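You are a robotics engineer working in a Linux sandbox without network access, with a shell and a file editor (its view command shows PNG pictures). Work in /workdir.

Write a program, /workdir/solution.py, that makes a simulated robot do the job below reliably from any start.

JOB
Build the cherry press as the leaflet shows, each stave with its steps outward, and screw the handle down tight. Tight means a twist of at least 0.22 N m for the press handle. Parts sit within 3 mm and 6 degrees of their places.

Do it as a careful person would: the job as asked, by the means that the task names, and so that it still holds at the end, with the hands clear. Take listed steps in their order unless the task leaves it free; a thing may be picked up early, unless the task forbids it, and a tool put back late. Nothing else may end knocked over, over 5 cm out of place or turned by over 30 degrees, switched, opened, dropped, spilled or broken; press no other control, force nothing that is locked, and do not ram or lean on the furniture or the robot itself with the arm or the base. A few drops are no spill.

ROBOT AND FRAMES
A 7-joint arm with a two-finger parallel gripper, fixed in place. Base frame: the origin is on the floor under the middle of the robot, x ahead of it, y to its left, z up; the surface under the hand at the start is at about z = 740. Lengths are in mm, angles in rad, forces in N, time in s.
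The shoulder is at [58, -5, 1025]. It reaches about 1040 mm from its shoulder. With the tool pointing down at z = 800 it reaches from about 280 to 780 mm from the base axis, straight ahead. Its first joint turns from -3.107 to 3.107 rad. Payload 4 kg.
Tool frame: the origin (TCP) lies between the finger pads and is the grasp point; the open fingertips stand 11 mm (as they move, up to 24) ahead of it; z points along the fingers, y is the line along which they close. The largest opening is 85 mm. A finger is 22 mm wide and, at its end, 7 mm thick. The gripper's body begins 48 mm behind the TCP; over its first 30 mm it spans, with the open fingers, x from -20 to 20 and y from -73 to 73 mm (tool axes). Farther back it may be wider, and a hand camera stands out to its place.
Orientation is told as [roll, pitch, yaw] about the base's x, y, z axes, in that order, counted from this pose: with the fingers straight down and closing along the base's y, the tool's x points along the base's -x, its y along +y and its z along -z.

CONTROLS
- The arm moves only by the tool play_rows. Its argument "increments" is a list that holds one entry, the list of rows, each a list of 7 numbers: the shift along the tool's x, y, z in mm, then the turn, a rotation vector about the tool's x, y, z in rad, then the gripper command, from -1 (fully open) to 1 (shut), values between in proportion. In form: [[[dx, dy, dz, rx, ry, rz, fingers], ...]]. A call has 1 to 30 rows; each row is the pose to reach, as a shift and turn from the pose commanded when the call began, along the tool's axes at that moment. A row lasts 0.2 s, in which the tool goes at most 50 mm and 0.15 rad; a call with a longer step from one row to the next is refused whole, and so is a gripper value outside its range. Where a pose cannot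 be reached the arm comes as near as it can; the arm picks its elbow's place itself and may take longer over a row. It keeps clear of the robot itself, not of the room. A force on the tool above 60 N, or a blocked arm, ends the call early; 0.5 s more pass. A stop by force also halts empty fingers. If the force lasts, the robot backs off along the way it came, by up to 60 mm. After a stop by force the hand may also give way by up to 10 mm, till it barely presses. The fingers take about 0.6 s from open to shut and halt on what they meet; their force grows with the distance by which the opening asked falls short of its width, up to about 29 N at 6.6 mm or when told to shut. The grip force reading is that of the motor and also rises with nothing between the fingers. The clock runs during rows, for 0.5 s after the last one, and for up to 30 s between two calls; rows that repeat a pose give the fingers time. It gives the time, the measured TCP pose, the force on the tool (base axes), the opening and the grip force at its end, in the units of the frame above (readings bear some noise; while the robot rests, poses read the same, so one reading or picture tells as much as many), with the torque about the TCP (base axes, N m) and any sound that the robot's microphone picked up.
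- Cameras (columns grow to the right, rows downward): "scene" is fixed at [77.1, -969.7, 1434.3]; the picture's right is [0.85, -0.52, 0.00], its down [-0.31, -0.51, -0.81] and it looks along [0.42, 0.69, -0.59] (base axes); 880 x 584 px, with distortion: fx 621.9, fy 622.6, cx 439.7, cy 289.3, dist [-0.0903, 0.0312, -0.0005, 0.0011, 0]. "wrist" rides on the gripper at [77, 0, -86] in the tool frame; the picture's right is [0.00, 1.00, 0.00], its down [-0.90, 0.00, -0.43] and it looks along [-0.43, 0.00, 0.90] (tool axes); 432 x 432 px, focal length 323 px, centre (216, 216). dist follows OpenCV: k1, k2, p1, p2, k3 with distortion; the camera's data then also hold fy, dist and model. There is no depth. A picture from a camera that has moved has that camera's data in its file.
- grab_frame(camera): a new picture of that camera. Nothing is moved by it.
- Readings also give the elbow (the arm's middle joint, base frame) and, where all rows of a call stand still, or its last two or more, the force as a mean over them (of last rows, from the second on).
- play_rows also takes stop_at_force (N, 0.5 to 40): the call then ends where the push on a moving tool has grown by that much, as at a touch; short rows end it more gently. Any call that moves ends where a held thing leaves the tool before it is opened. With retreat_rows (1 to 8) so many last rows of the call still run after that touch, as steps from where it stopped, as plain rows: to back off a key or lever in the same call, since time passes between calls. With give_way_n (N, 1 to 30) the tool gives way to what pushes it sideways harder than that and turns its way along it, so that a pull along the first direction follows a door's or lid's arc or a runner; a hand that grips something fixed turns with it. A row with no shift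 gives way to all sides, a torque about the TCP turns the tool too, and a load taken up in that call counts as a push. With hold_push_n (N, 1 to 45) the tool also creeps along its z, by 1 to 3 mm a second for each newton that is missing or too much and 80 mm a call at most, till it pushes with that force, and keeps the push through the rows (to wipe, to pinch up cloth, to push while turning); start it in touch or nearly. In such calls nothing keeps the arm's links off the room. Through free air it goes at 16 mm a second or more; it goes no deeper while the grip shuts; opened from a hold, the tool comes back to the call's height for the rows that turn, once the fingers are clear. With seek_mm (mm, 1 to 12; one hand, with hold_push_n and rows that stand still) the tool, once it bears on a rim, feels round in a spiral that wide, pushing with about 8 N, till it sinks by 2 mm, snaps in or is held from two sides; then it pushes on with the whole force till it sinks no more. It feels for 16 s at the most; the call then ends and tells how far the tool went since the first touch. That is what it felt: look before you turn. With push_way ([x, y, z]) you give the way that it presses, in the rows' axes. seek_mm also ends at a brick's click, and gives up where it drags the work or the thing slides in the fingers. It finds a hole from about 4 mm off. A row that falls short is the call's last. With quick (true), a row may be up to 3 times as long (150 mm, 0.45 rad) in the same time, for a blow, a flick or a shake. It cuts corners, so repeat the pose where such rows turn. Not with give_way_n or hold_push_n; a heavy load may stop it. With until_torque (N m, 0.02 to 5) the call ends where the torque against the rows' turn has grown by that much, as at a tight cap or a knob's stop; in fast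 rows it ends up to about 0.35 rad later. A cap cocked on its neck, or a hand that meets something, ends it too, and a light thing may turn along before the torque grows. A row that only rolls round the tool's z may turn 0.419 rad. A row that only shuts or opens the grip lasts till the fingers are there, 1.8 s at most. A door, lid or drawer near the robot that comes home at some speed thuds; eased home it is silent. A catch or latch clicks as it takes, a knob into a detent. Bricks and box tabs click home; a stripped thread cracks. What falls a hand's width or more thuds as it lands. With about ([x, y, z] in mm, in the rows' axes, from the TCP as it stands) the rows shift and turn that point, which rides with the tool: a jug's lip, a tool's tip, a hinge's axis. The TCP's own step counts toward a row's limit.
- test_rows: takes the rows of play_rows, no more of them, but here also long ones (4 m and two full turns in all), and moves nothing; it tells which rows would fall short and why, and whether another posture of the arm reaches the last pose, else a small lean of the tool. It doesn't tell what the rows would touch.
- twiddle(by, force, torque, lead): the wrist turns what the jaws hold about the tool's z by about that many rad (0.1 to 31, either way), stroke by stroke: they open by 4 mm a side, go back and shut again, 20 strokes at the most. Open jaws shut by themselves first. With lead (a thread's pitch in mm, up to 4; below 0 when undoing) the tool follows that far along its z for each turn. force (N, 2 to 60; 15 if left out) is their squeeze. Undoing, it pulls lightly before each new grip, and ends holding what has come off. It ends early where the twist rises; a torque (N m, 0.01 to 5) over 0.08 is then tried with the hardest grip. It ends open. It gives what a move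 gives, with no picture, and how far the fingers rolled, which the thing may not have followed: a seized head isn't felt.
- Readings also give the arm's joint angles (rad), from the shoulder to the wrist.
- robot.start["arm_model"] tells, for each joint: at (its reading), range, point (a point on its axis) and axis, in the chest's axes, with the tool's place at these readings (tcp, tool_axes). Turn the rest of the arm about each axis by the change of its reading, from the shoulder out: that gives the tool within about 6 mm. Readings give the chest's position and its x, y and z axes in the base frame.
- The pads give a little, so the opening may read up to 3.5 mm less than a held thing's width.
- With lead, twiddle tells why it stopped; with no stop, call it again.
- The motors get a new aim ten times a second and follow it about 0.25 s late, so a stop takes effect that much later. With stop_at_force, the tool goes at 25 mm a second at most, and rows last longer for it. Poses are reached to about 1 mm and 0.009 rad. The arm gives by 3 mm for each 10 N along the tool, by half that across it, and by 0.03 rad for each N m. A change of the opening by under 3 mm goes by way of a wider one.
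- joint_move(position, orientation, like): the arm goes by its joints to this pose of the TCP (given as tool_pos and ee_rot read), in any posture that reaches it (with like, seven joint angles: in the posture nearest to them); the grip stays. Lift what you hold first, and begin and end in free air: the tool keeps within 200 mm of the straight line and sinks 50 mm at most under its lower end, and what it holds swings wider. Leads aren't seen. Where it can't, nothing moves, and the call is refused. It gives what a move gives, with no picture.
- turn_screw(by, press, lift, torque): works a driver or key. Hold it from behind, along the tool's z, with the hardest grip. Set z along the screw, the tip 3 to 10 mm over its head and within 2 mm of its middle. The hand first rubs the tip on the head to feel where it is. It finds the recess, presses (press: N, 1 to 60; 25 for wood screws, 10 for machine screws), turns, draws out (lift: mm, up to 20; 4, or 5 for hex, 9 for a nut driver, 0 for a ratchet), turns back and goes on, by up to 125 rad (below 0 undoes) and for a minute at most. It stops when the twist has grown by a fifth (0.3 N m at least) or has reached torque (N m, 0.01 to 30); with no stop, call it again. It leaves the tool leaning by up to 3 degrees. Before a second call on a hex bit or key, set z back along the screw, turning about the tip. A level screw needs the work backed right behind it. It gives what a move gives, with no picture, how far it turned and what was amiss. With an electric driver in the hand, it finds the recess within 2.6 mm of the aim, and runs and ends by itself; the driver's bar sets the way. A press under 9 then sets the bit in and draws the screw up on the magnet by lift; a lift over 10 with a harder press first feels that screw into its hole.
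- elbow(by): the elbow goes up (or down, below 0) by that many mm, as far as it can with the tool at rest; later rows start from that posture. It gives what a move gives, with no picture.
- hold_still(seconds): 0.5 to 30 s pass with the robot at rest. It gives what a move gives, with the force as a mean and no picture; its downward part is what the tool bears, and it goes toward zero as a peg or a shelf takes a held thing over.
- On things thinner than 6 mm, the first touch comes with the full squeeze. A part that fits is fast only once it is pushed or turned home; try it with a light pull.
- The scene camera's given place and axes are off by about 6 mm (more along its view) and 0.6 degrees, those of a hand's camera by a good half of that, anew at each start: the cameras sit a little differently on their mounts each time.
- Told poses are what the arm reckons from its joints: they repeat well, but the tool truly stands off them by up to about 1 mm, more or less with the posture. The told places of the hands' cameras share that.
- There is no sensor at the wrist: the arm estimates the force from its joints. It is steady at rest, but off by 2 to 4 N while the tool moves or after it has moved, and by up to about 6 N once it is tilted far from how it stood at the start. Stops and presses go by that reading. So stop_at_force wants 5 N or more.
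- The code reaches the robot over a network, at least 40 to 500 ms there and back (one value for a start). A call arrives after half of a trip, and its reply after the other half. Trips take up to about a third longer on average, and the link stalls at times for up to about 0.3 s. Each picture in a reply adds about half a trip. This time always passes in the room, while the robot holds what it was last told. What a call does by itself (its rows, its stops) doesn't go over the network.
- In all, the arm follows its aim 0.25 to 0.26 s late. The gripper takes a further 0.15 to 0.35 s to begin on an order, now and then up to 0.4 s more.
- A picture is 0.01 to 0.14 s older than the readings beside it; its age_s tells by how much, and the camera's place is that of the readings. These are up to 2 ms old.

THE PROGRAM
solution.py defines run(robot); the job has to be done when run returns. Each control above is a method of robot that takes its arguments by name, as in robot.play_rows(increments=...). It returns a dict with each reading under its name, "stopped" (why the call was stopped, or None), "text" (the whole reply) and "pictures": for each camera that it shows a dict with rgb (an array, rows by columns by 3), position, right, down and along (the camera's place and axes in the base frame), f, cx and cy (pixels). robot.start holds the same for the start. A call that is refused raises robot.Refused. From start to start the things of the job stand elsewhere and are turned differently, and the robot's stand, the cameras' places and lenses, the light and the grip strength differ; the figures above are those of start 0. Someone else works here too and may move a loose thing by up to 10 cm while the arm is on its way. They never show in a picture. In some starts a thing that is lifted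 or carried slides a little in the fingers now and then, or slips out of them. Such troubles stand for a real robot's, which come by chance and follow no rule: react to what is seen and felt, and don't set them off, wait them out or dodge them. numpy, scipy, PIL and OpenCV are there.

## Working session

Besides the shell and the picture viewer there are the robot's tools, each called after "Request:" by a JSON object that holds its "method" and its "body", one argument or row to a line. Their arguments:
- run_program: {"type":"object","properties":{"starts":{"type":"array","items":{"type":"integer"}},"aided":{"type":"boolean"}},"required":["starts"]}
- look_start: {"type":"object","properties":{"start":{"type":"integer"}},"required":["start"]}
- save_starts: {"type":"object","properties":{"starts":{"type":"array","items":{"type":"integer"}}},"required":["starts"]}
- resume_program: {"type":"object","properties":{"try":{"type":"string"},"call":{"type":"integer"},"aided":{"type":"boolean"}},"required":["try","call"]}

Start 0 reads:
clock: 0.0
tool_pos: [458.5, 90.9, 1018.4]
ee_rot: [0.0, -0.002, 0.0]
force: [0.0, 0.0, 0.0]
moment: [0.0, 0.0, 0.0]
grip_width: 85.1
finger_force: 0.1
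joint angles: [-0.457, 0.428, -0.986, 1.613, 0.368, 1.299, 2.555]
elbow: [209.1, -82.0, 1409.9]
chest position: [0.1, -0.2, 1024.8]
chest axes: [[1.0, -0.0002, 0.0], [0.0002, 1.0, 0.0], [0.0, 0.0, 1.0]]
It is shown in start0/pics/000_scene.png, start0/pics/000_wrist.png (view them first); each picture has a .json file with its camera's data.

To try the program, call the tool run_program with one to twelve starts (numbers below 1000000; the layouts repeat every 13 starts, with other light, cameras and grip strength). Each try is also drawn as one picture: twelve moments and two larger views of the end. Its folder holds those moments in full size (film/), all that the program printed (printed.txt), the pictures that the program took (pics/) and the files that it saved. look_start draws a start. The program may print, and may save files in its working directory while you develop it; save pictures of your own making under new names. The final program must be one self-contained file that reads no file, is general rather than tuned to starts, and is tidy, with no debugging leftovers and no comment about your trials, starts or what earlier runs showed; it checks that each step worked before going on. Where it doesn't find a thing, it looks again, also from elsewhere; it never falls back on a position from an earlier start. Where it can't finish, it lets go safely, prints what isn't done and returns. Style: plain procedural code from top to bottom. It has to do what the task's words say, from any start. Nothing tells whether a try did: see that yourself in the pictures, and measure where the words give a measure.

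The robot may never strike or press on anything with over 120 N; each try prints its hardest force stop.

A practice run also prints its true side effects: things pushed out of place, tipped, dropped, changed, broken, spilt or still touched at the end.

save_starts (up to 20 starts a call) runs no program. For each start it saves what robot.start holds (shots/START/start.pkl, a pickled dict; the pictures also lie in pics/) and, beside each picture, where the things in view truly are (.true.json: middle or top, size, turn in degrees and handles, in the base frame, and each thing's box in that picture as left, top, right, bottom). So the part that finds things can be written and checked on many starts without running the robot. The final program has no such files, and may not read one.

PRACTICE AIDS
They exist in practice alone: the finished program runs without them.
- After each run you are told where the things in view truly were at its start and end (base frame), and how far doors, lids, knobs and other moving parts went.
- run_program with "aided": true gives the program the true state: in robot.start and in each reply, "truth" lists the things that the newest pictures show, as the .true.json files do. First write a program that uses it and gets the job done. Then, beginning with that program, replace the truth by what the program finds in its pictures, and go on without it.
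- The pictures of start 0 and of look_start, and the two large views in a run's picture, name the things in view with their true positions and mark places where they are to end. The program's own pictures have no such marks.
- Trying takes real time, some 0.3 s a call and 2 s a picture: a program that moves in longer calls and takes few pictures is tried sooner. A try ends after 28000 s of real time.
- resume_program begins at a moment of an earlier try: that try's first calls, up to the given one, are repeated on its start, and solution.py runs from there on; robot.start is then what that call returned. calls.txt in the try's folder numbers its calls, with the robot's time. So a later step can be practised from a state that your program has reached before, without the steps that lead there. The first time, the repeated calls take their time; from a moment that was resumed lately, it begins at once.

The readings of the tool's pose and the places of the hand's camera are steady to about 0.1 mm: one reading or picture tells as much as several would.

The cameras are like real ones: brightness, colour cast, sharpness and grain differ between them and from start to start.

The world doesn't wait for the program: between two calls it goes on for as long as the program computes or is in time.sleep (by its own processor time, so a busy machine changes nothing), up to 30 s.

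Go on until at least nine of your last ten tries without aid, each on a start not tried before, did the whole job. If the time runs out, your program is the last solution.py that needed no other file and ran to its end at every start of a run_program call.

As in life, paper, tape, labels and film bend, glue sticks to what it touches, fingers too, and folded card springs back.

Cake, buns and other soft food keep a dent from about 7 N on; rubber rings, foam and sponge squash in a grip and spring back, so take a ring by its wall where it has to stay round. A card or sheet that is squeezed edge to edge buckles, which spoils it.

```bash
cd /workdir; ls -laR . | head -50; cat start0/pics/*.json; nproc; free -g
```

```text
.:
total 16
drwxr-xr-x  4 agent agent 4096 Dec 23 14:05 .
drwxr-xr-x 22 root  root  4096 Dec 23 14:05 ..
drwxr-xr-x  2 agent agent 4096 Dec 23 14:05 pics
drwxr-xr-x  3 agent agent 4096 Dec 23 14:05 start0

./pics:
total 8
drwxr-xr-x 2 agent agent 4096 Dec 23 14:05 .
drwxr-xr-x 4 agent agent 4096 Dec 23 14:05 ..

./start0:
total 12
drwxr-xr-x 3 agent agent 4096 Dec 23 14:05 .
drwxr-xr-x 4 agent agent 4096 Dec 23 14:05 ..
drwxr-xr-x 2 agent agent 4096 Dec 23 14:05 pics

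./start0/pics:
total 912
drwxr-xr-x 2 agent agent   4096 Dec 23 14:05 .
drwxr-xr-x 3 agent agent   4096 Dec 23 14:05 ..
-rw-r--r-- 1 agent agent    275 Jan  1  1970 000_scene.json
-rw-r--r-- 1 agent agent 688317 Jan  1  1970 000_scene.png
-rw-r--r-- 1 agent agent    190 Jan  1  1970 000_wrist.json
-rw-r--r-- 1 agent agent 224591 Jan  1  1970 000_wrist.png
{"position": [77.1, -969.7, 1434.3], "right": [0.8547, -0.5192, 0.0], "down": [-0.3076, -0.5064, -0.8056], "along": [0.4182, 0.6885, -0.5925], "f": 621.9, "cx": 439.7, "cy": 289.3, "fy": 622.6, "dist": [-0.0903, 0.0312, -0.0005, 0.0011, 0], "model": "radial", "age_s": 0.032}{"position": [381.6, 91.1, 1104.2], "right": [-0.0, 1.0, 0.0007], "down": [0.9027, -0.0003, 0.4304], "along": [0.4304, 0.0007, -0.9026], "f": 322.7, "cx": 216.0, "cy": 216.0, "age_s": 0.028}2
               total        used        free      shared  buff/cache   available
Mem:               3           0           3           0           0           3
Swap:              0           0           0
```

View /workdir/start0/pics/000_scene.png

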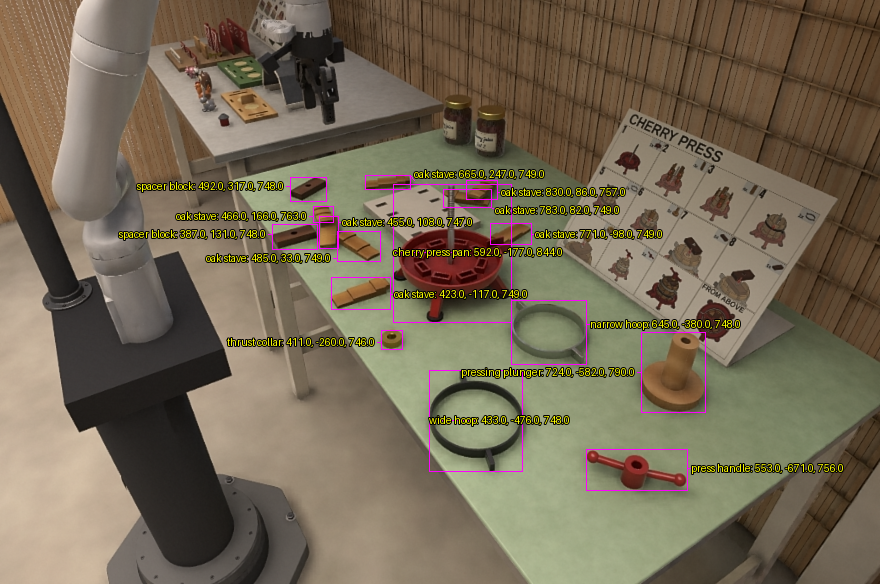

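View /workdir/start0/pics/000_wrist.png

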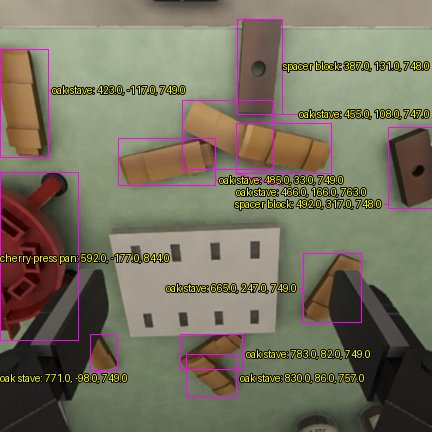

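Request:
{"method": "save_starts", "body": {
  "starts": [0,1,2,3,4,5,6,7,8,9,10,11,12]
}}

```text
shots/0: start.pkl, pics/000_scene.true.json, pics/000_wrist.true.json
shots/1: start.pkl, pics/000_scene.true.json, pics/000_wrist.true.json
shots/2: start.pkl, pics/000_scene.true.json, pics/000_wrist.true.json
shots/3: start.pkl, pics/000_scene.true.json, pics/000_wrist.true.json
shots/4: start.pkl, pics/000_scene.true.json, pics/000_wrist.true.json
shots/5: start.pkl, pics/000_scene.true.json, pics/000_wrist.true.json
shots/6: start.pkl, pics/000_scene.true.json, pics/000_wrist.true.json
shots/7: start.pkl, pics/000_scene.true.json, pics/000_wrist.true.json
shots/8: start.pkl, pics/000_scene.true.json, pics/000_wrist.true.json
shots/9: start.pkl, pics/000_scene.true.json, pics/000_wrist.true.json
shots/10: start.pkl, pics/000_scene.true.json, pics/000_wrist.true.json
shots/11: start.pkl, pics/000_scene.true.json, pics/000_wrist.true.json
shots/12: start.pkl, pics/000_scene.true.json, pics/000_wrist.true.json
```

```bash
cd /workdir; ls -R shots | head -40; python3 -c "
import pickle
d=pickle.load(open('shots/0/start.pkl','rb'))
for k,v in d.items():
    if k!='pictures': print(k,v)
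"; cat shots/0/pics/*scene*.true.json; python3 -c "import cv2,scipy,numpy,sys;print(cv2.__version__,scipy.__version__,numpy.__version__,sys.version)"; pip list 2>/dev/null; which gcc g++ cc
```

```text
shots:
0
1
10
11
12
2
3
4
5
6
7
8
9

shots/0:
pics
start.pkl

shots/0/pics:
000_scene.json
000_scene.png
000_scene.true.json
000_wrist.json
000_wrist.png
000_wrist.true.json

shots/1:
pics
start.pkl

shots/1/pics:
000_scene.json
000_scene.png
000_scene.true.json
000_wrist.json
000_wrist.png
000_wrist.true.json

shots/10:
stopped None
text clock: 0.0
tool_pos: [458.5, 90.9, 1018.4]
ee_rot: [0.0, -0.002, 0.0]
force: [0.0, 0.0, 0.0]
moment: [0.0, 0.0, 0.0]
grip_width: 85.1
finger_force: 0.1
joint angles: [-0.457, 0.428, -0.986, 1.613, 0.368, 1.299, 2.555]
elbow: [209.1, -82.0, 1409.9]
chest position: [0.1, -0.2, 1024.8]
chest axes: [[1.0, -0.0002, 0.0], [0.0002, 1.0, 0.0], [0.0, 0.0, 1.0]]
clock 0.0
tool_pos [458.5, 90.9, 1018.4]
ee_rot [0.0, -0.002, 0.0]
force [0.0, 0.0, 0.0]
moment [0.0, 0.0, 0.0]
grip_width 85.1
finger_force 0.1
joint angles [-0.457, 0.428, -0.986, 1.613, 0.368, 1.299, 2.555]
elbow [209.1, -82.0, 1409.9]
chest position [0.1, -0.2, 1024.8]
chest axes [[1.0, -0.0002, 0.0], [0.0002, 1.0, 0.0], [0.0, 0.0, 1.0]]
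arm_model {'at': [-0.45745, 0.42813, -0.98594, 1.61303, 0.36757, 1.29887, 2.55446], 'range': [[-3.05433, 3.05433], [-2.19911, 2.19911], [-3.05433, 3.05433], [0.03491, 2.53073], [-3.05433, 3.05433], [-2.04204, 2.04204], [-3.05433, 3.05433]], 'point': [[60.0, 0.0, -128.4], [57.6, -4.8, 0.0], [133.2, -49.1, 191.4], [208.7, -82.4, 385.0], [373.2, 34.1, 331.5], [458.1, 90.7, 303.2], [458.2, 91.0, 135.7]], 'axis': [[0.0, 0.0, 1.0], [0.4417, 0.8972, 0.0], [-0.3724, 0.1834, -0.9098], [-0.4367, 0.8303, 0.3461], [-0.8025, -0.5335, 0.2673], [-0.5537, 0.8327, -0.0001], [-0.0012, -0.0006, 1.0]], 'slides': [False, False, False, False, False, False, False], 'tcp': [458.4, 91.1, -6.3], 'tool_axes': [[-1.0, 0.0004, -0.0012], [0.0004, 1.0, 0.0006], [0.0012, 0.0006, -1.0]]}
{"time_s": 0.0, "things": [{"name": "cherry press pan", "centre": [592.0, -177.0, 844.0], "size": [188.0, 216.0, 208.0], "yaw": 87.0, "tilt": 0, "foot_top_z": [740.0, 948.0], "box": [393, 184, 511, 322]}, {"name": "oak stave", "centre": [455.0, 108.0, 747.0], "size": [34.0, 18.0, 107.0], "yaw": 154.0, "tilt": 95, "foot_top_z": [732.0, 762.0], "box": [319, 216, 338, 248]}, {"name": "oak stave", "centre": [771.0, -98.0, 749.0], "size": [34.0, 18.0, 107.0], "yaw": 105.0, "tilt": 90, "foot_top_z": [740.0, 758.0], "box": [490, 223, 531, 244]}, {"name": "oak stave", "centre": [783.0, 82.0, 749.0], "size": [34.0, 18.0, 107.0], "yaw": 43.0, "tilt": 90, "foot_top_z": [740.0, 758.0], "box": [443, 189, 491, 207]}, {"name": "oak stave", "centre": [485.0, 33.0, 749.0], "size": [34.0, 18.0, 107.0], "yaw": 13.0, "tilt": 90, "foot_top_z": [740.0, 758.0], "box": [337, 231, 380, 261]}, {"name": "oak stave", "centre": [466.0, 166.0, 763.0], "size": [34.0, 18.0, 107.0], "yaw": -16.0, "tilt": 70, "foot_top_z": [736.0, 790.0], "box": [313, 206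, 333, 222]}, {"name": "oak stave", "centre": [665.0, 247.0, 749.0], "size": [34.0, 18.0, 107.0], "yaw": -113.0, "tilt": 90, "foot_top_z": [740.0, 758.0], "box": [365, 175, 410, 189]}, {"name": "oak stave", "centre": [830.0, 86.0, 757.0], "size": [34.0, 18.0, 107.0], "yaw": -59.0, "tilt": 79, "foot_top_z": [738.0, 776.0], "box": [466, 180, 497, 199]}, {"name": "oak stave", "centre": [423.0, -117.0, 749.0], "size": [34.0, 18.0, 107.0], "yaw": -93.0, "tilt": 90, "foot_top_z": [740.0, 758.0], "box": [331, 277, 390, 309]}, {"name": "wide hoop", "centre": [433.0, -476.0, 748.0], "size": [182.0, 133.0, 16.0], "yaw": 70.0, "tilt": 0, "foot_top_z": [740.0, 756.0], "box": [429, 370, 522, 471]}, {"name": "narrow hoop", "centre": [645.0, -380.0, 748.0], "size": [174.0, 125.0, 16.0], "yaw": -90.0, "tilt": 0, "foot_top_z": [740.0, 756.0], "box": [511, 300, 586, 364]}, {"name": "pressing plunger", "centre": [724.0, -582.0, 790.0], "size": [92.0, 90.0, 100.0], "yaw": -76.0, "tilt": 0, "foot_top_z": [740.0, 840.0], "box": [641, 332, 705, 412]}, {"name": "spacer block", "centre": [387.0, 131.0, 748.0], "size": [84.0, 36.0, 16.0], "yaw": 178.0, "tilt": 0, "foot_top_z": [740.0, 756.0], "box": [272, 224, 317, 249]}, {"name": "spacer block", "centre": [492.0, 317.0, 748.0], "size": [84.0, 36.0, 16.0], "yaw": -156.0, "tilt": 0, "foot_top_z": [740.0, 756.0], "box": [290, 177, 326, 201]}, {"name": "thrust collar", "centre": [411.0, -260.0, 746.0], "size": [34.0, 32.0, 12.0], "yaw": -64.0, "tilt": 0, "foot_top_z": [740.0, 752.0], "box": [381, 330, 402, 349]}, {"name": "press handle", "centre": [553.0, -671.0, 756.0], "size": [129.0, 31.0, 32.0], "yaw": 128.0, "tilt": 0, "foot_top_z": [740.0, 772.0], "box": [586, 449, 687, 490]}]}4.12.0 1.16.1 2.3.5 3.13.15 (main, Aug  5 2026, 12:25:43) [GCC 15.3.0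]which: no gcc in (/usr/local/sbin:/usr/local/bin:/usr/sbin:/usr/bin:/sbin:/bin)
which: no g++ in (/usr/local/sbin:/usr/local/bin:/usr/sbin:/usr/bin:/sbin:/bin)
which: no cc in (/usr/local/sbin:/usr/local/bin:/usr/sbin:/usr/bin:/sbin:/bin)
```

```bash
cd /workdir; mkdir -p v; python3 -c "
import cv2,numpy as np
im=cv2.imread('shots/0/pics/000_scene.png')
cv2.imwrite('v/a.png',cv2.resize(im[90:380,540:860],None,fx=4,fy=4,interpolation=cv2.INTER_CUBIC))
cv2.imwrite('v/b.png',cv2.resize(im[160:370,260:600],None,fx=4,fy=4,interpolation=cv2.INTER_CUBIC))
ims=[cv2.imread(f'shots/{i}/pics/000_scene.png') for i in range(1,13)]
for k in range(3):
  a=ims[4*k:4*k+4]
  cv2.imwrite(f'v/s{k}.png',np.vstack([np.hstack(a[:2]),np.hstack(a[2:])]))
"; python3 -c "help('modules')" 2>/dev/null | tr -s ' ' '\n' | grep -v '^_' | tr '\n' ' ' | head -c 3000
```

```text
 Please wait a moment while I gather a list of all available modules... OpenGL fcntl readline PIL filecmp reprlib fileinput resource fnmatch rlcompleter fractions robot_link fsspec runpy ftplib sched functools scipy gc secrets genericpath select getopt selectors getpass shelve gettext shlex glfw shutil glob signal graphlib site grp smtplib gzip socket hashlib socketserver heapq sqlite3 hmac sre_compile html sre_constants http sre_parse idlelib ssl imaplib stat importlib statistics importlib_resources string inspect stringprep io struct ipaddress subprocess abc itertools symtable absl json sys antigravity keyword sysconfig argparse linecache syslog array locale tabnanny ast logging tarfile asyncio lzma tempfile atexit mailbox termios base64 marshal test bdb math textwrap binascii mimetypes this bisect mmap threading builtins modulefinder time bz2 mujoco timeit cProfile multiprocessing tkinter calendar netrc token cmath ntpath tokenize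 cmd nturl2path tomllib code numbers trace codecs numpy traceback codeop opcode tracemalloc collections operator tty colorsys optparse turtle compileall os turtledemo concurrent pathlib types configparser pdb typing contextlib pickle typing_extensions contextvars pickletools unicodedata copy pkgutil unittest copyreg platform urllib csv plistlib uuid ctypes poplib venv curses posix warnings cv2 posixpath wave dataclasses pprint weakref datetime profile webbrowser dbm pstats wsgiref decimal pty xml difflib pwd xmlrpc dis py_compile xxlimited doctest pyclbr xxlimited_35 email pydoc xxsubtype encodings pydoc_data zipapp ensurepip pyexpat zipfile enum queue zipimport errno quopri zipp etils random zlib faulthandler re zoneinfo Enter any module name to get more help. Or, type "modules spam" to search for modules whose name or summary contain the string "spam". 
```

View /workdir/v/a.png

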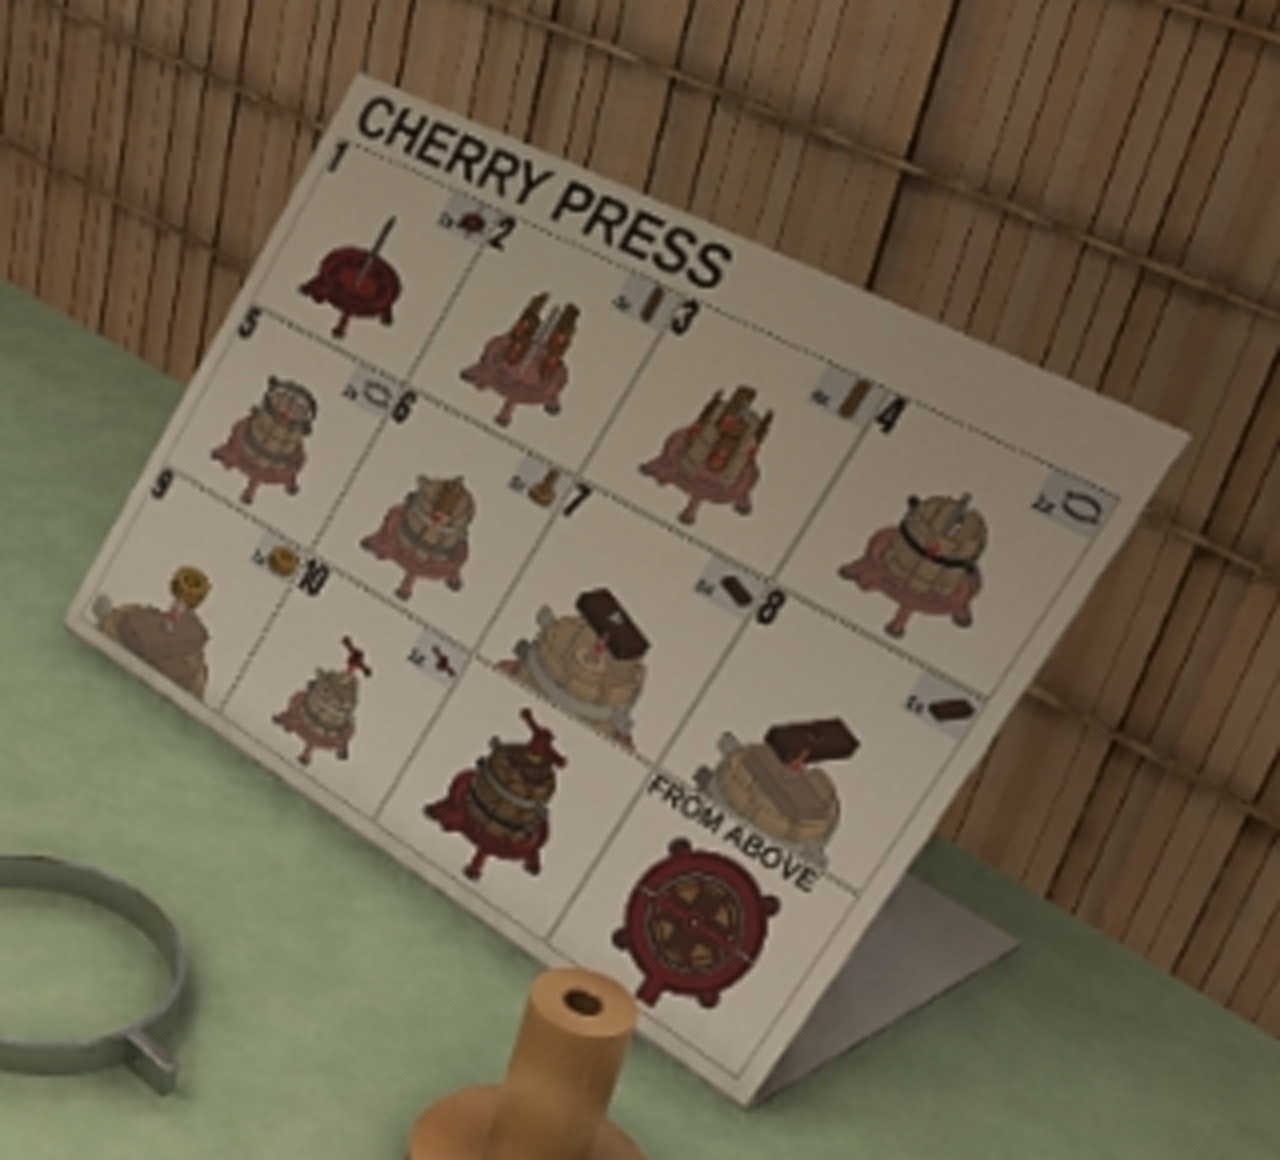

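View /workdir/v/b.png

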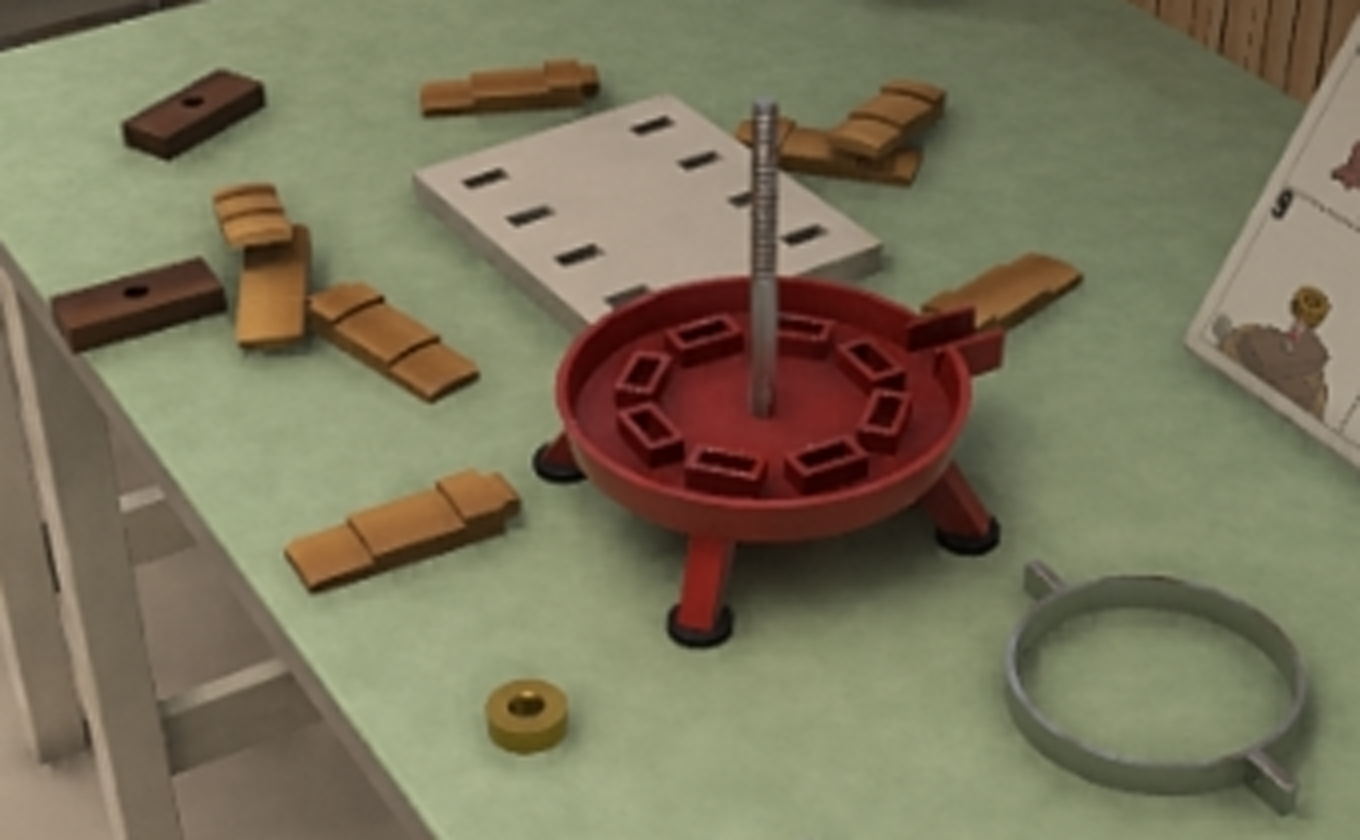

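View /workdir/v/s0.png

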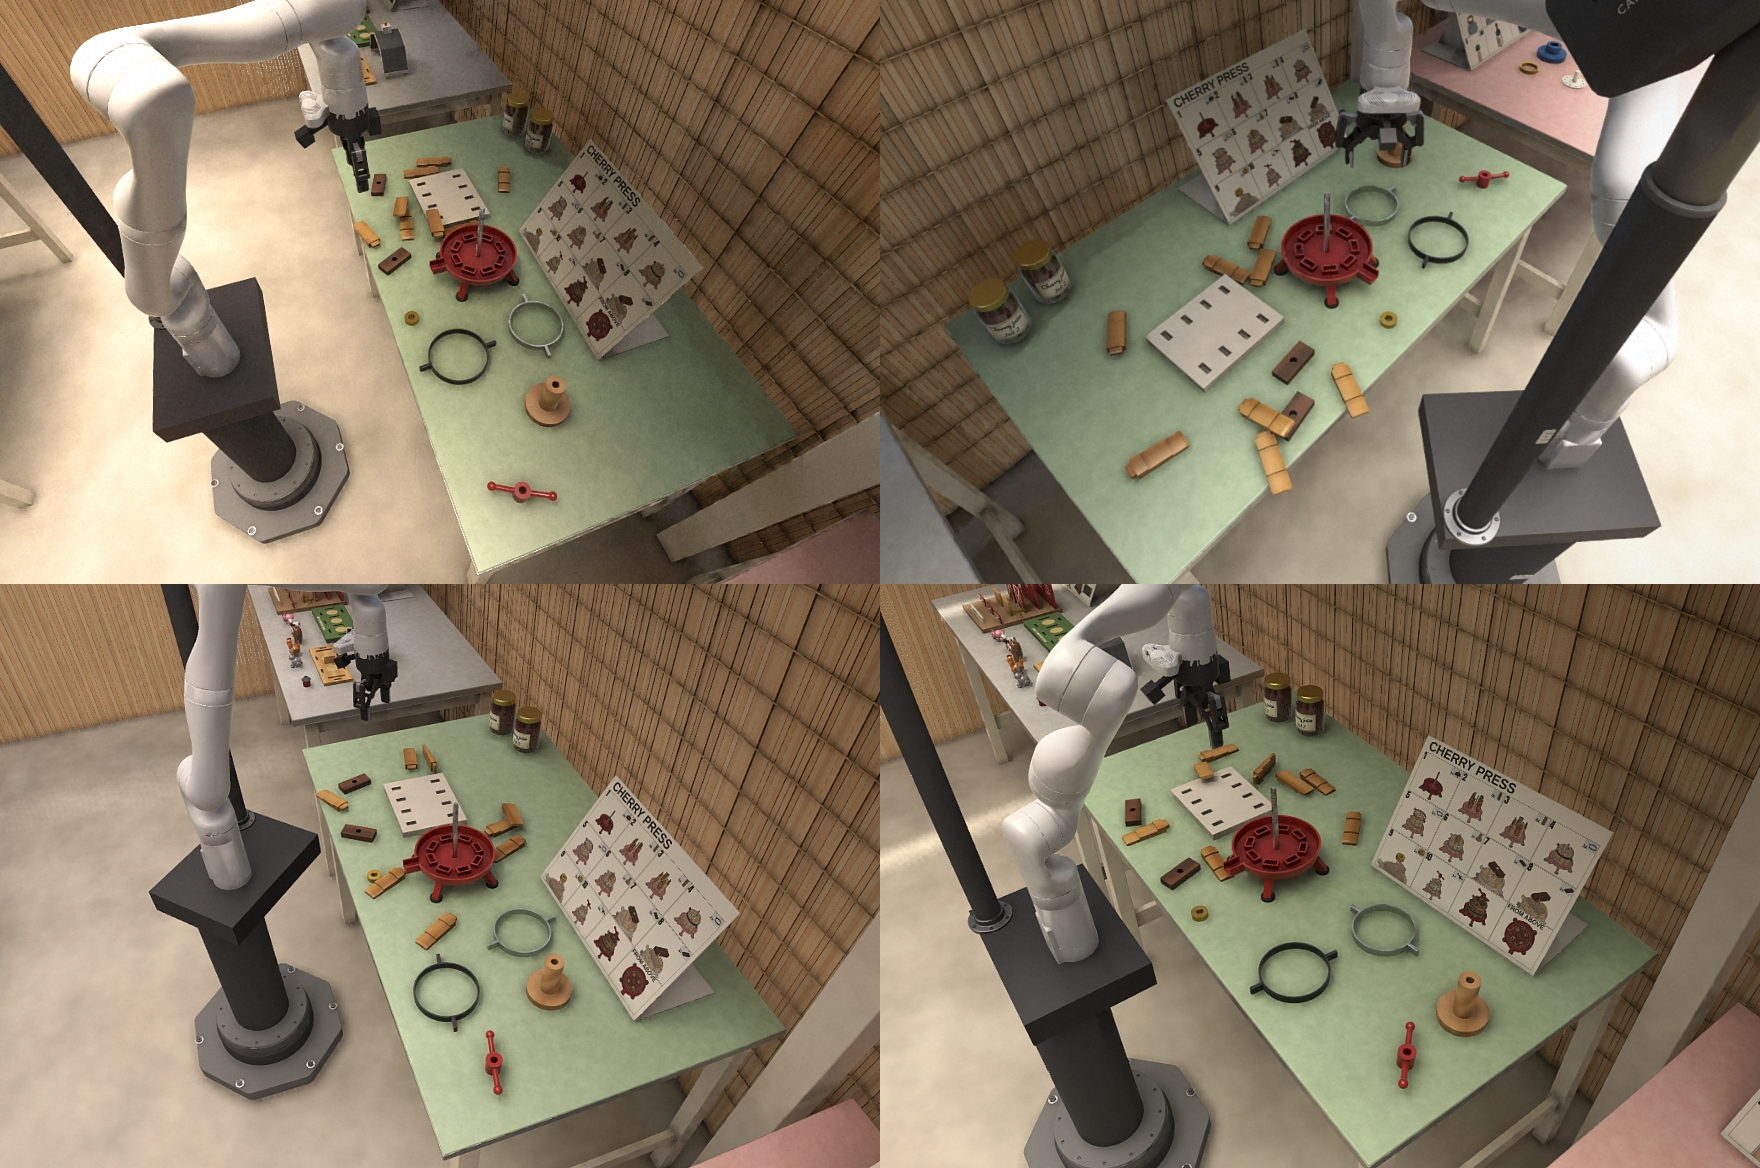

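View /workdir/v/s1.png

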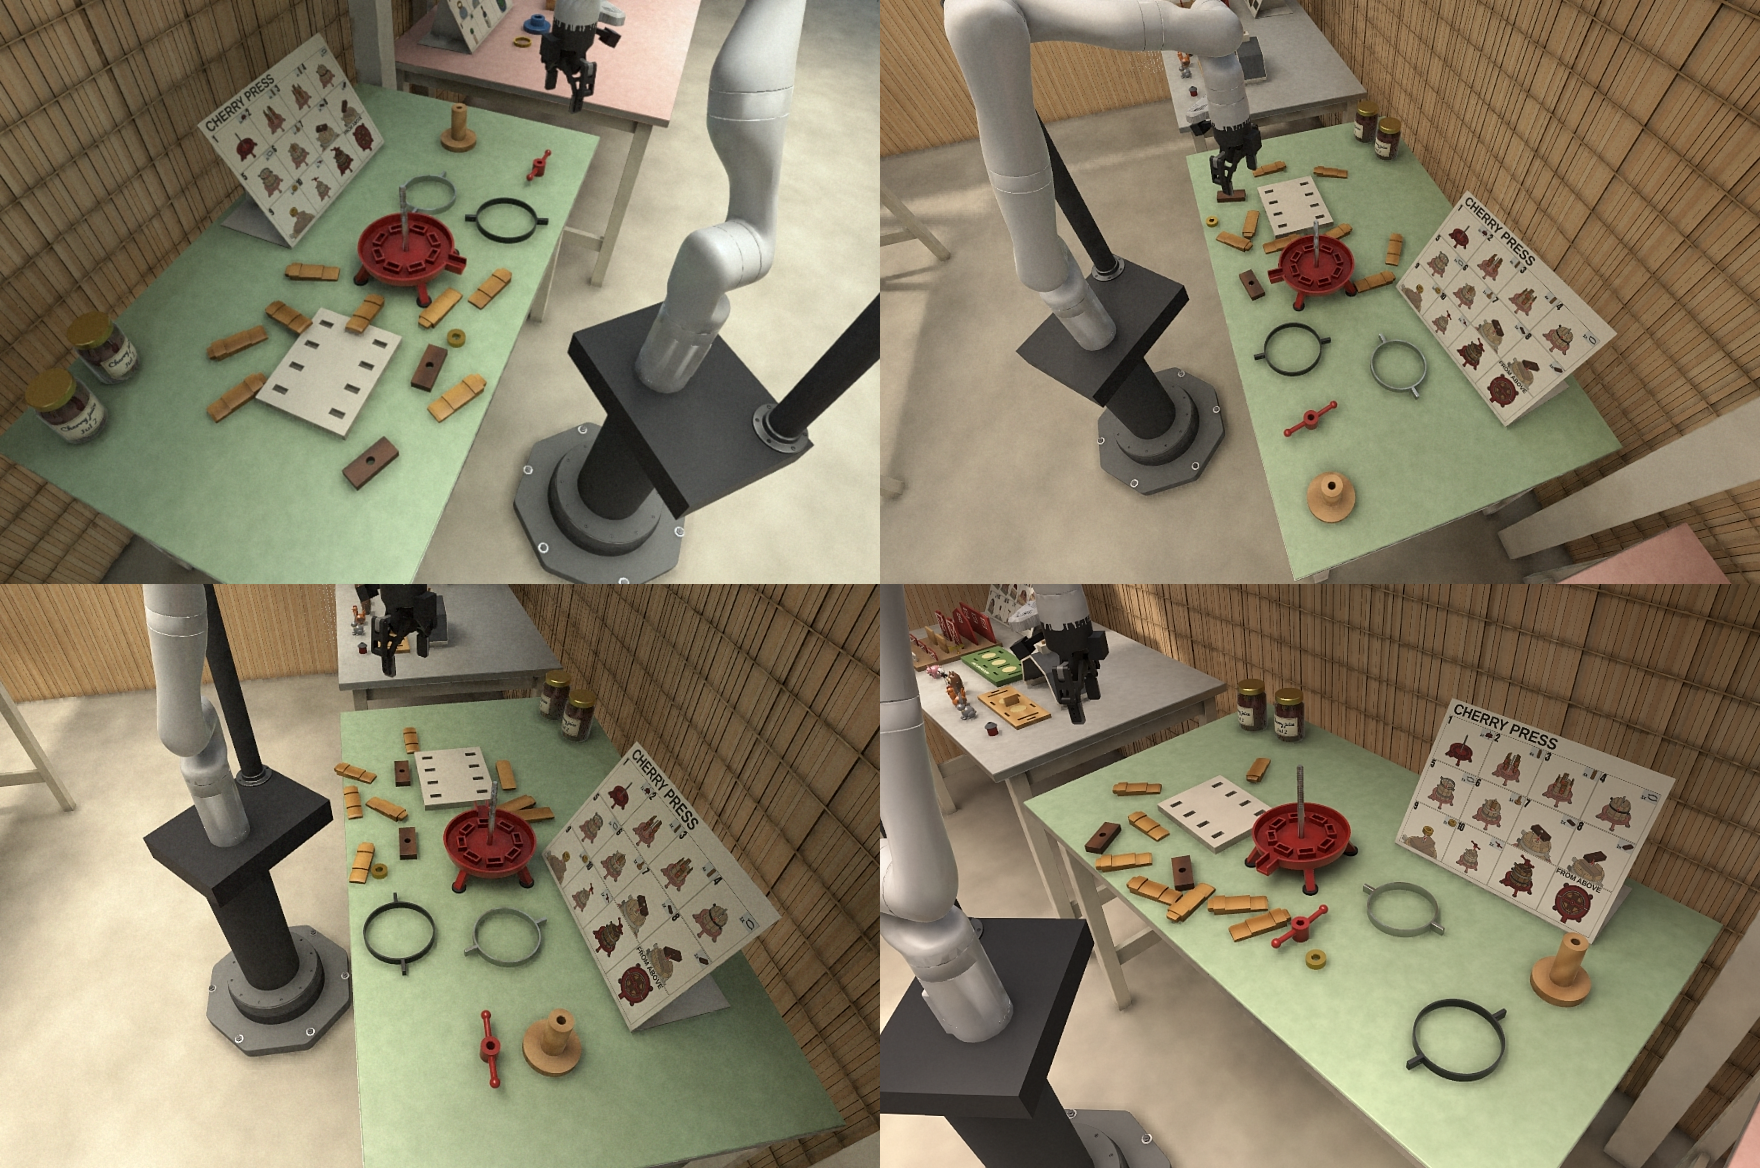

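View /workdir/v/s2.png

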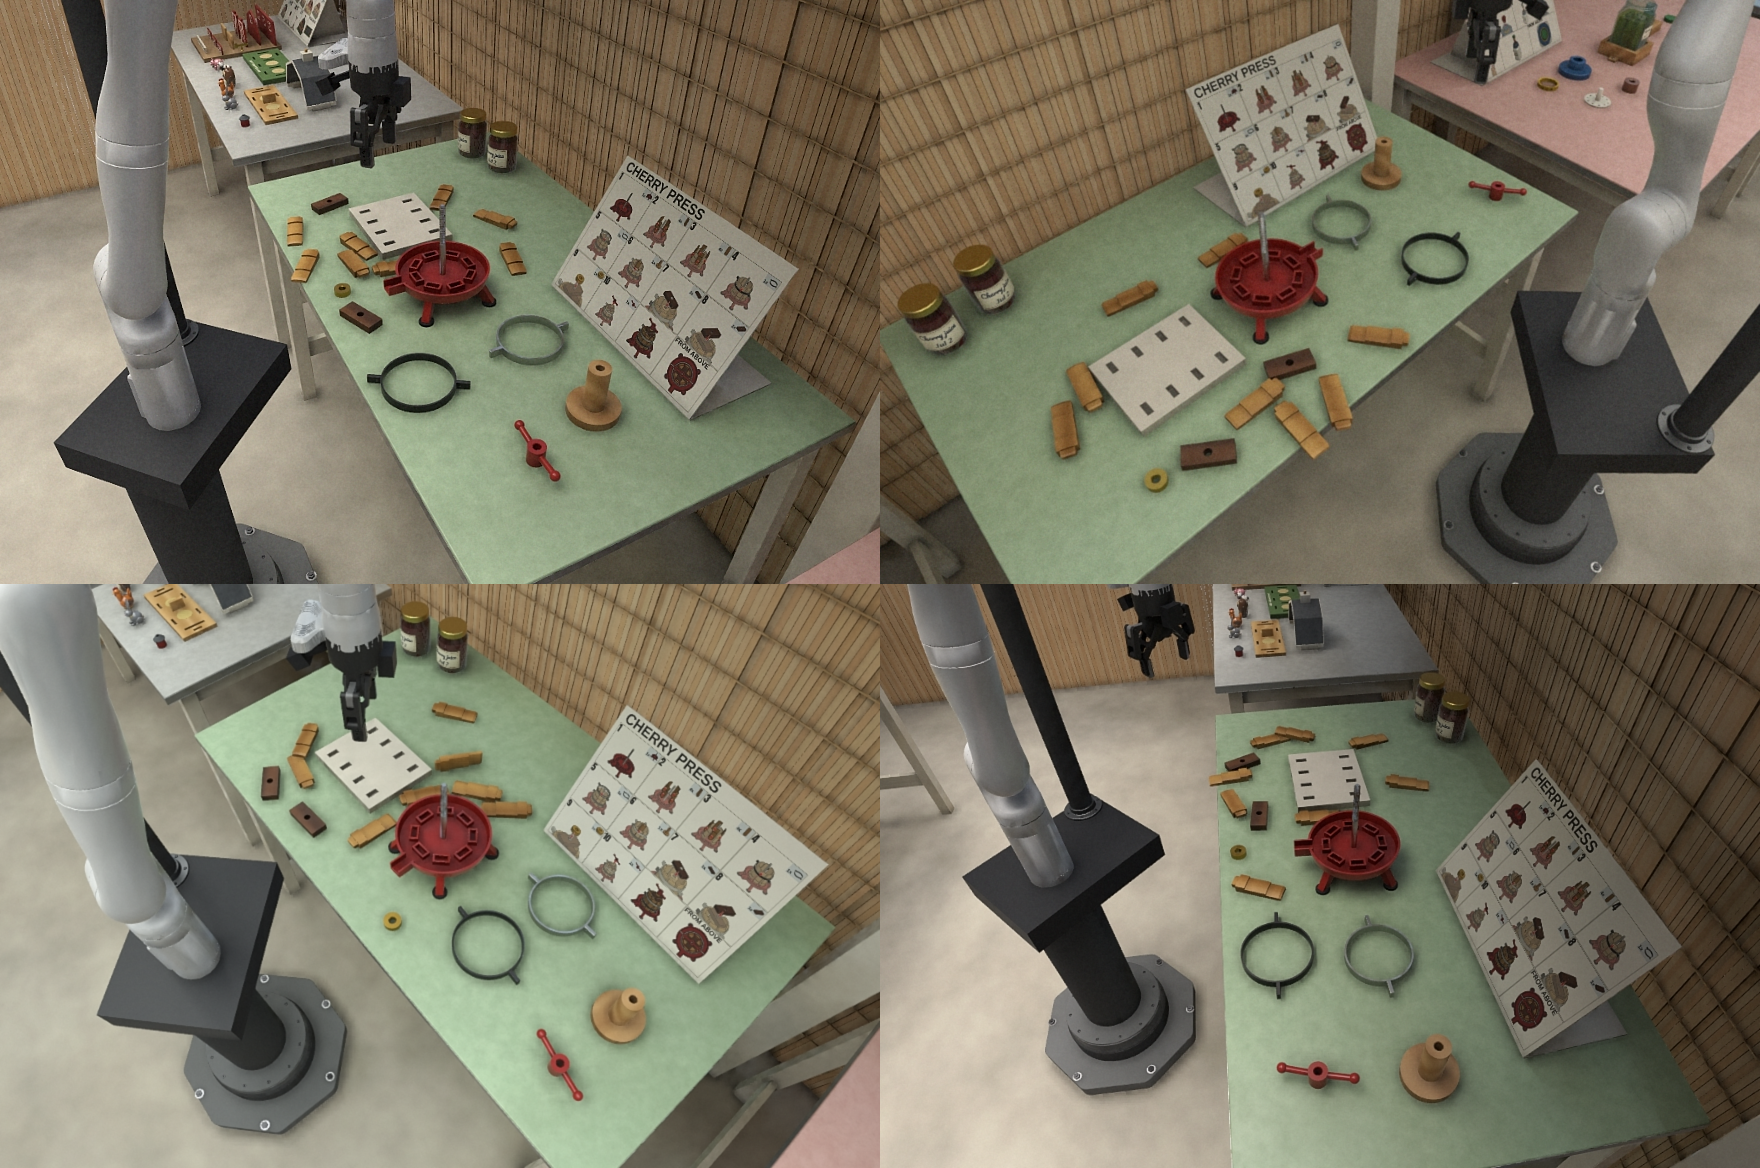

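```bash
cd /workdir; python3 -c "
import json,pickle
for i in range(13):
    d=pickle.load(open(f'shots/{i}/start.pkl','rb'))
    print('---',i,d['tool_pos'],d['ee_rot'],d['chest position'],d['chest axes'][0],d['arm_model']['point'][0],d['pictures']['wrist']['f'],d['pictures']['wrist']['rgb'].shape)
    t=json.load(open(f'shots/{i}/pics/000_scene.true.json'))['things']
    print(' | '.join('%s %d,%d,%d y%d t%d'%(x['name'].split()[-1][:3],*x['centre'],x['yaw'],x['tilt']) for x in t))
"
```

```text
--- 0 [458.5, 90.9, 1018.4] [0.0, -0.002, 0.0] [0.1, -0.2, 1024.8] [1.0, -0.0002, 0.0] [60.0, 0.0, -128.4] 322.7 (432, 432, 3)
pan 592,-177,844 y87 t0 | sta 455,108,747 y154 t95 | sta 771,-98,749 y105 t90 | sta 783,82,749 y43 t90 | sta 485,33,749 y13 t90 | sta 466,166,763 y-16 t70 | sta 665,247,749 y-113 t90 | sta 830,86,757 y-59 t79 | sta 423,-117,749 y-93 t90 | hoo 433,-476,748 y70 t0 | hoo 645,-380,748 y-90 t0 | plu 724,-582,790 y-76 t0 | blo 387,131,748 y178 t0 | blo 492,317,748 y-156 t0 | col 411,-260,746 y-64 t0 | han 553,-671,756 y128 t0
--- 1 [449.2, 98.0, 1083.1] [0.0, 0.0, 0.0] [-0.0, 0.1, 1024.9] [1.0, -0.0002, 0.0] [60.0, 0.0, -128.4] 322.7 (432, 432, 3)
pan 689,55,844 y-89 t0 | sta 908,347,749 y-24 t90 | sta 581,319,759 y160 t77 | sta 685,459,749 y-104 t90 | sta 717,190,749 y-92 t90 | sta 738,495,749 y-109 t90 | sta 578,260,749 y-13 t90 | sta 468,262,749 y-165 t90 | sta 649,223,767 y171 t90 | hoo 568,-169,748 y2 t0 | hoo 765,-152,748 y-96 t0 | plu 701,-338,790 y111 t0 | blo 512,143,748 y-152 t0 | blo 549,445,748 y69 t0 | col 501,-38,746 y-72 t0 | han 574,-483,756 y-29 t0
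--- 2 [464.5, 290.0, 1029.6] [0.0, 0.0, 0.0] [0.1, -0.0, 1024.9] [1.0, 0.0, 0.0] [60.0, 0.0, -128.4] 322.7 (432, 432, 3)
pan 466,366,844 y-41 t0 | sta 45,483,749 y-71 t90 | sta 579,523,749 y79 t90 | sta 314,794,749 y101 t90 | sta 472,590,749 y-30 t90 | sta 121,497,760 y-36 t75 | sta 60,677,749 y36 t90 | sta 176,349,749 y-70 t90 | sta 473,512,749 y77 t90 | hoo 542,127,748 y-30 t0 | hoo 657,263,748 y-46 t0 | plu 848,186,790 y-123 t0 | blo 234,447,748 y-38 t0 | blo 125,448,748 y146 t0 | col 326,260,746 y-29 t0 | han 733,-18,756 y97 t0
--- 3 [264.3, 376.0, 1047.6] [0.0, 0.0, 0.002] [0.1, 0.0, 1024.8] [1.0, 0.0004, 0.0] [60.0, 0.0, -128.4] 322.7 (432, 432, 3)
pan 520,238,844 y-45 t0 | sta 126,344,749 y-108 t90 | sta 618,371,749 y-25 t90 | sta 226,603,749 y-148 t90 | sta 584,484,755 y-147 t83 | sta 283,617,757 y77 t90 | sta 405,139,749 y-20 t90 | sta 578,444,749 y150 t90 | sta 576,60,749 y-16 t90 | hoo 663,-76,748 y127 t0 | hoo 745,135,748 y-126 t0 | plu 847,19,790 y86 t0 | blo 260,259,748 y11 t0 | blo 144,430,748 y60 t0 | col 370,145,746 y118 t0 | han 812,-188,756 y120 t0
--- 4 [374.8, -32.7, 1123.5] [0.0, 0.0, 0.0] [-0.0, -0.1, 1024.7] [1.0, 0.0, 0.0] [60.0, 0.0, -128.4] 322.7 (432, 432, 3)
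pan 492,-40,844 y-90 t0 | sta 616,411,749 y91 t90 | sta 401,40,749 y-4 t90 | sta 750,158,749 y5 t90 | sta 668,262,757 y-42 t90 | sta 537,342,759 y165 t76 | sta 699,183,747 y-169 t95 | sta 322,225,749 y-93 t90 | sta 711,-36,749 y-44 t90 | hoo 368,-309,748 y-6 t0 | hoo 569,-323,748 y-80 t0 | plu 556,-559,790 y53 t0 | blo 321,53,748 y-164 t0 | blo 329,308,748 y65 t0 | col 298,-73,746 y80 t0 | han 412,-573,756 y-136 t0
--- 5 [47.8, -457.2, 1020.4] [0.0, 0.0, 0.0] [-0.0, 0.2, 1024.9] [1.0, 0.0002, 0.0] [60.0, 0.0, -128.4] 322.7 (432, 432, 3)
pan 381,-388,844 y-135 t0 | sta 370,-271,749 y-58 t90 | sta 644,-350,758 y-149 t78 | sta 503,-302,761 y138 t74 | sta 742,-330,749 y-80 t90 | sta 411,-83,749 y107 t90 | sta 757,-218,749 y111 t90 | sta 575,-450,749 y-114 t90 | sta 258,-281,749 y118 t90 | hoo 145,-446,748 y-25 t0 | hoo 272,-589,748 y-137 t0 | plu 124,-766,790 y-71 t0 | blo 436,-153,748 y-132 t0 | blo 581,-24,748 y22 t0 | col 368,-195,746 y-53 t0 | han -4,-577,756 y39 t0
--- 6 [303.5, 345.6, 1048.5] [0.0, 0.0, 0.002] [-0.2, 0.1, 1024.7] [1.0, 0.0, 0.0] [60.0, 0.0, -128.4] 322.7 (432, 432, 3)
pan 450,379,844 y-45 t0 | sta 437,544,749 y-32 t90 | sta 312,782,749 y110 t90 | sta 130,711,749 y-43 t90 | sta 325,451,749 y-45 t90 | sta 605,569,749 y13 t90 | sta 201,401,749 y-92 t90 | sta 206,478,749 y-157 t90 | sta 601,441,752 y-42 t86 | hoo 505,176,748 y-138 t0 | hoo 739,243,748 y140 t0 | plu 725,-78,790 y-123 t0 | blo 323,292,748 y145 t0 | blo 92,550,748 y-149 t0 | col 101,436,746 y0 t0 | han 622,40,756 y-121 t0
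--- 7 [374.5, 266.9, 1127.9] [0.001, 0.0, 0.0] [0.2, -0.0, 1024.7] [1.0, 0.0, 0.0] [60.0, 0.0, -128.4] 322.7 (432, 432, 3)
pan 561,281,844 y-138 t0 | sta 366,107,749 y29 t90 | sta 530,443,747 y152 t95 | sta 297,267,749 y-91 t90 | sta 146,322,749 y102 t90 | sta 451,534,747 y-138 t95 | sta 169,517,749 y45 t90 | sta 575,438,747 y-38 t95 | sta 217,238,749 y49 t90 | hoo 541,13,748 y-45 t0 | hoo 707,123,748 y62 t0 | plu 880,-20,790 y-166 t0 | blo 407,206,748 y-49 t0 | blo 242,390,748 y-48 t0 | col 410,109,746 y12 t0 | han 805,-85,756 y130 t0
--- 8 [183.2, 405.9, 1059.3] [0.0, 0.0, 0.0] [0.0, 0.1, 1024.7] [1.0, 0.0, 0.0] [60.0, 0.0, -128.4] 322.7 (432, 432, 3)
pan 535,380,844 y-34 t0 | sta 196,370,749 y104 t90 | sta 272,286,749 y66 t90 | sta 431,250,749 y97 t90 | sta 476,200,749 y-65 t90 | sta 217,487,749 y49 t90 | sta 433,709,749 y169 t90 | sta 345,256,749 y150 t90 | sta 164,627,749 y95 t90 | hoo 781,-33,748 y30 t0 | hoo 725,239,748 y-41 t0 | plu 962,73,790 y43 t0 | blo 318,334,748 y104 t0 | blo 135,444,748 y76 t0 | col 572,121,746 y32 t0 | han 546,180,756 y46 t0
--- 9 [326.2, 326.1, 1117.5] [0.0, 0.0, 0.0] [0.1, 0.1, 1024.7] [1.0, 0.0, 0.0] [60.0, 0.0, -128.4] 322.7 (432, 432, 3)
pan 379,450,844 y-45 t0 | sta -7,567,749 y27 t90 | sta 270,509,749 y128 t90 | sta 155,556,749 y61 t90 | sta 265,817,749 y3 t90 | sta 82,452,749 y10 t90 | sta 494,617,749 y31 t90 | sta 416,762,749 y-109 t90 | sta 176,491,749 y-131 t90 | hoo 434,196,748 y13 t0 | hoo 592,368,748 y47 t0 | plu 734,232,790 y-29 t0 | blo 266,327,748 y158 t0 | blo 17,700,748 y58 t0 | col 193,396,746 y-113 t0 | han 666,99,756 y-47 t0
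--- 10 [279.0, -317.7, 1106.9] [0.0, 0.0, 0.0] [0.2, -0.1, 1024.8] [1.0, 0.0, 0.0] [60.0, 0.0, -128.4] 322.7 (432, 432, 3)
pan 628,-110,844 y-49 t0 | sta 932,115,749 y36 t90 | sta 902,-88,749 y125 t90 | sta 741,-224,749 y133 t90 | sta 942,197,749 y25 t90 | sta 566,181,749 y-139 t90 | sta 510,129,749 y15 t90 | sta 639,136,749 y135 t90 | sta 435,-8,749 y81 t90 | hoo 316,-210,748 y51 t0 | hoo 503,-315,748 y-68 t0 | plu 412,-479,790 y147 t0 | blo 589,60,748 y23 t0 | blo 703,232,748 y11 t0 | col 776,277,746 y-145 t0 | han 158,-418,756 y-12 t0
--- 11 [373.5, 276.9, 1100.8] [0.0, 0.0, 0.002] [0.2, 0.0, 1024.6] [1.0, 0.0004, 0.0] [60.0, 0.0, -128.4] 322.7 (432, 432, 3)
pan 486,265,844 y-44 t0 | sta 555,431,749 y-100 t90 | sta 443,409,749 y113 t90 | sta 160,455,749 y-148 t90 | sta 153,545,754 y-5 t84 | sta 510,501,757 y-84 t90 | sta 487,667,749 y79 t90 | sta 345,306,749 y135 t90 | sta 620,387,749 y-87 t90 | hoo 596,73,748 y-50 t0 | hoo 731,167,748 y135 t0 | plu 827,-43,790 y-140 t0 | blo 206,323,748 y138 t0 | blo 102,413,748 y-78 t0 | col 415,104,746 y79 t0 | han 722,-137,756 y122 t0
--- 12 [141.5, 348.9, 1090.4] [0.002, 0.0, 0.0] [-0.1, 0.1, 1024.9] [1.0, 0.0004, 0.0] [60.0, 0.0, -128.4] 322.7 (432, 432, 3)
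pan 549,393,844 y-49 t0 | sta 341,797,749 y150 t90 | sta 229,392,749 y-117 t90 | sta 419,471,749 y135 t90 | sta 169,700,756 y-64 t81 | sta 517,701,749 y117 t90 | sta 128,644,749 y152 t90 | sta 154,461,749 y-40 t90 | sta 448,227,749 y111 t90 | hoo 582,126,748 y-49 t0 | hoo 731,233,748 y138 t0 | plu 915,93,790 y158 t0 | blo 307,393,748 y-52 t0 | blo 140,521,748 y68 t0 | col 348,278,746 y72 t0 | han 780,-17,756 y-152 t0
```

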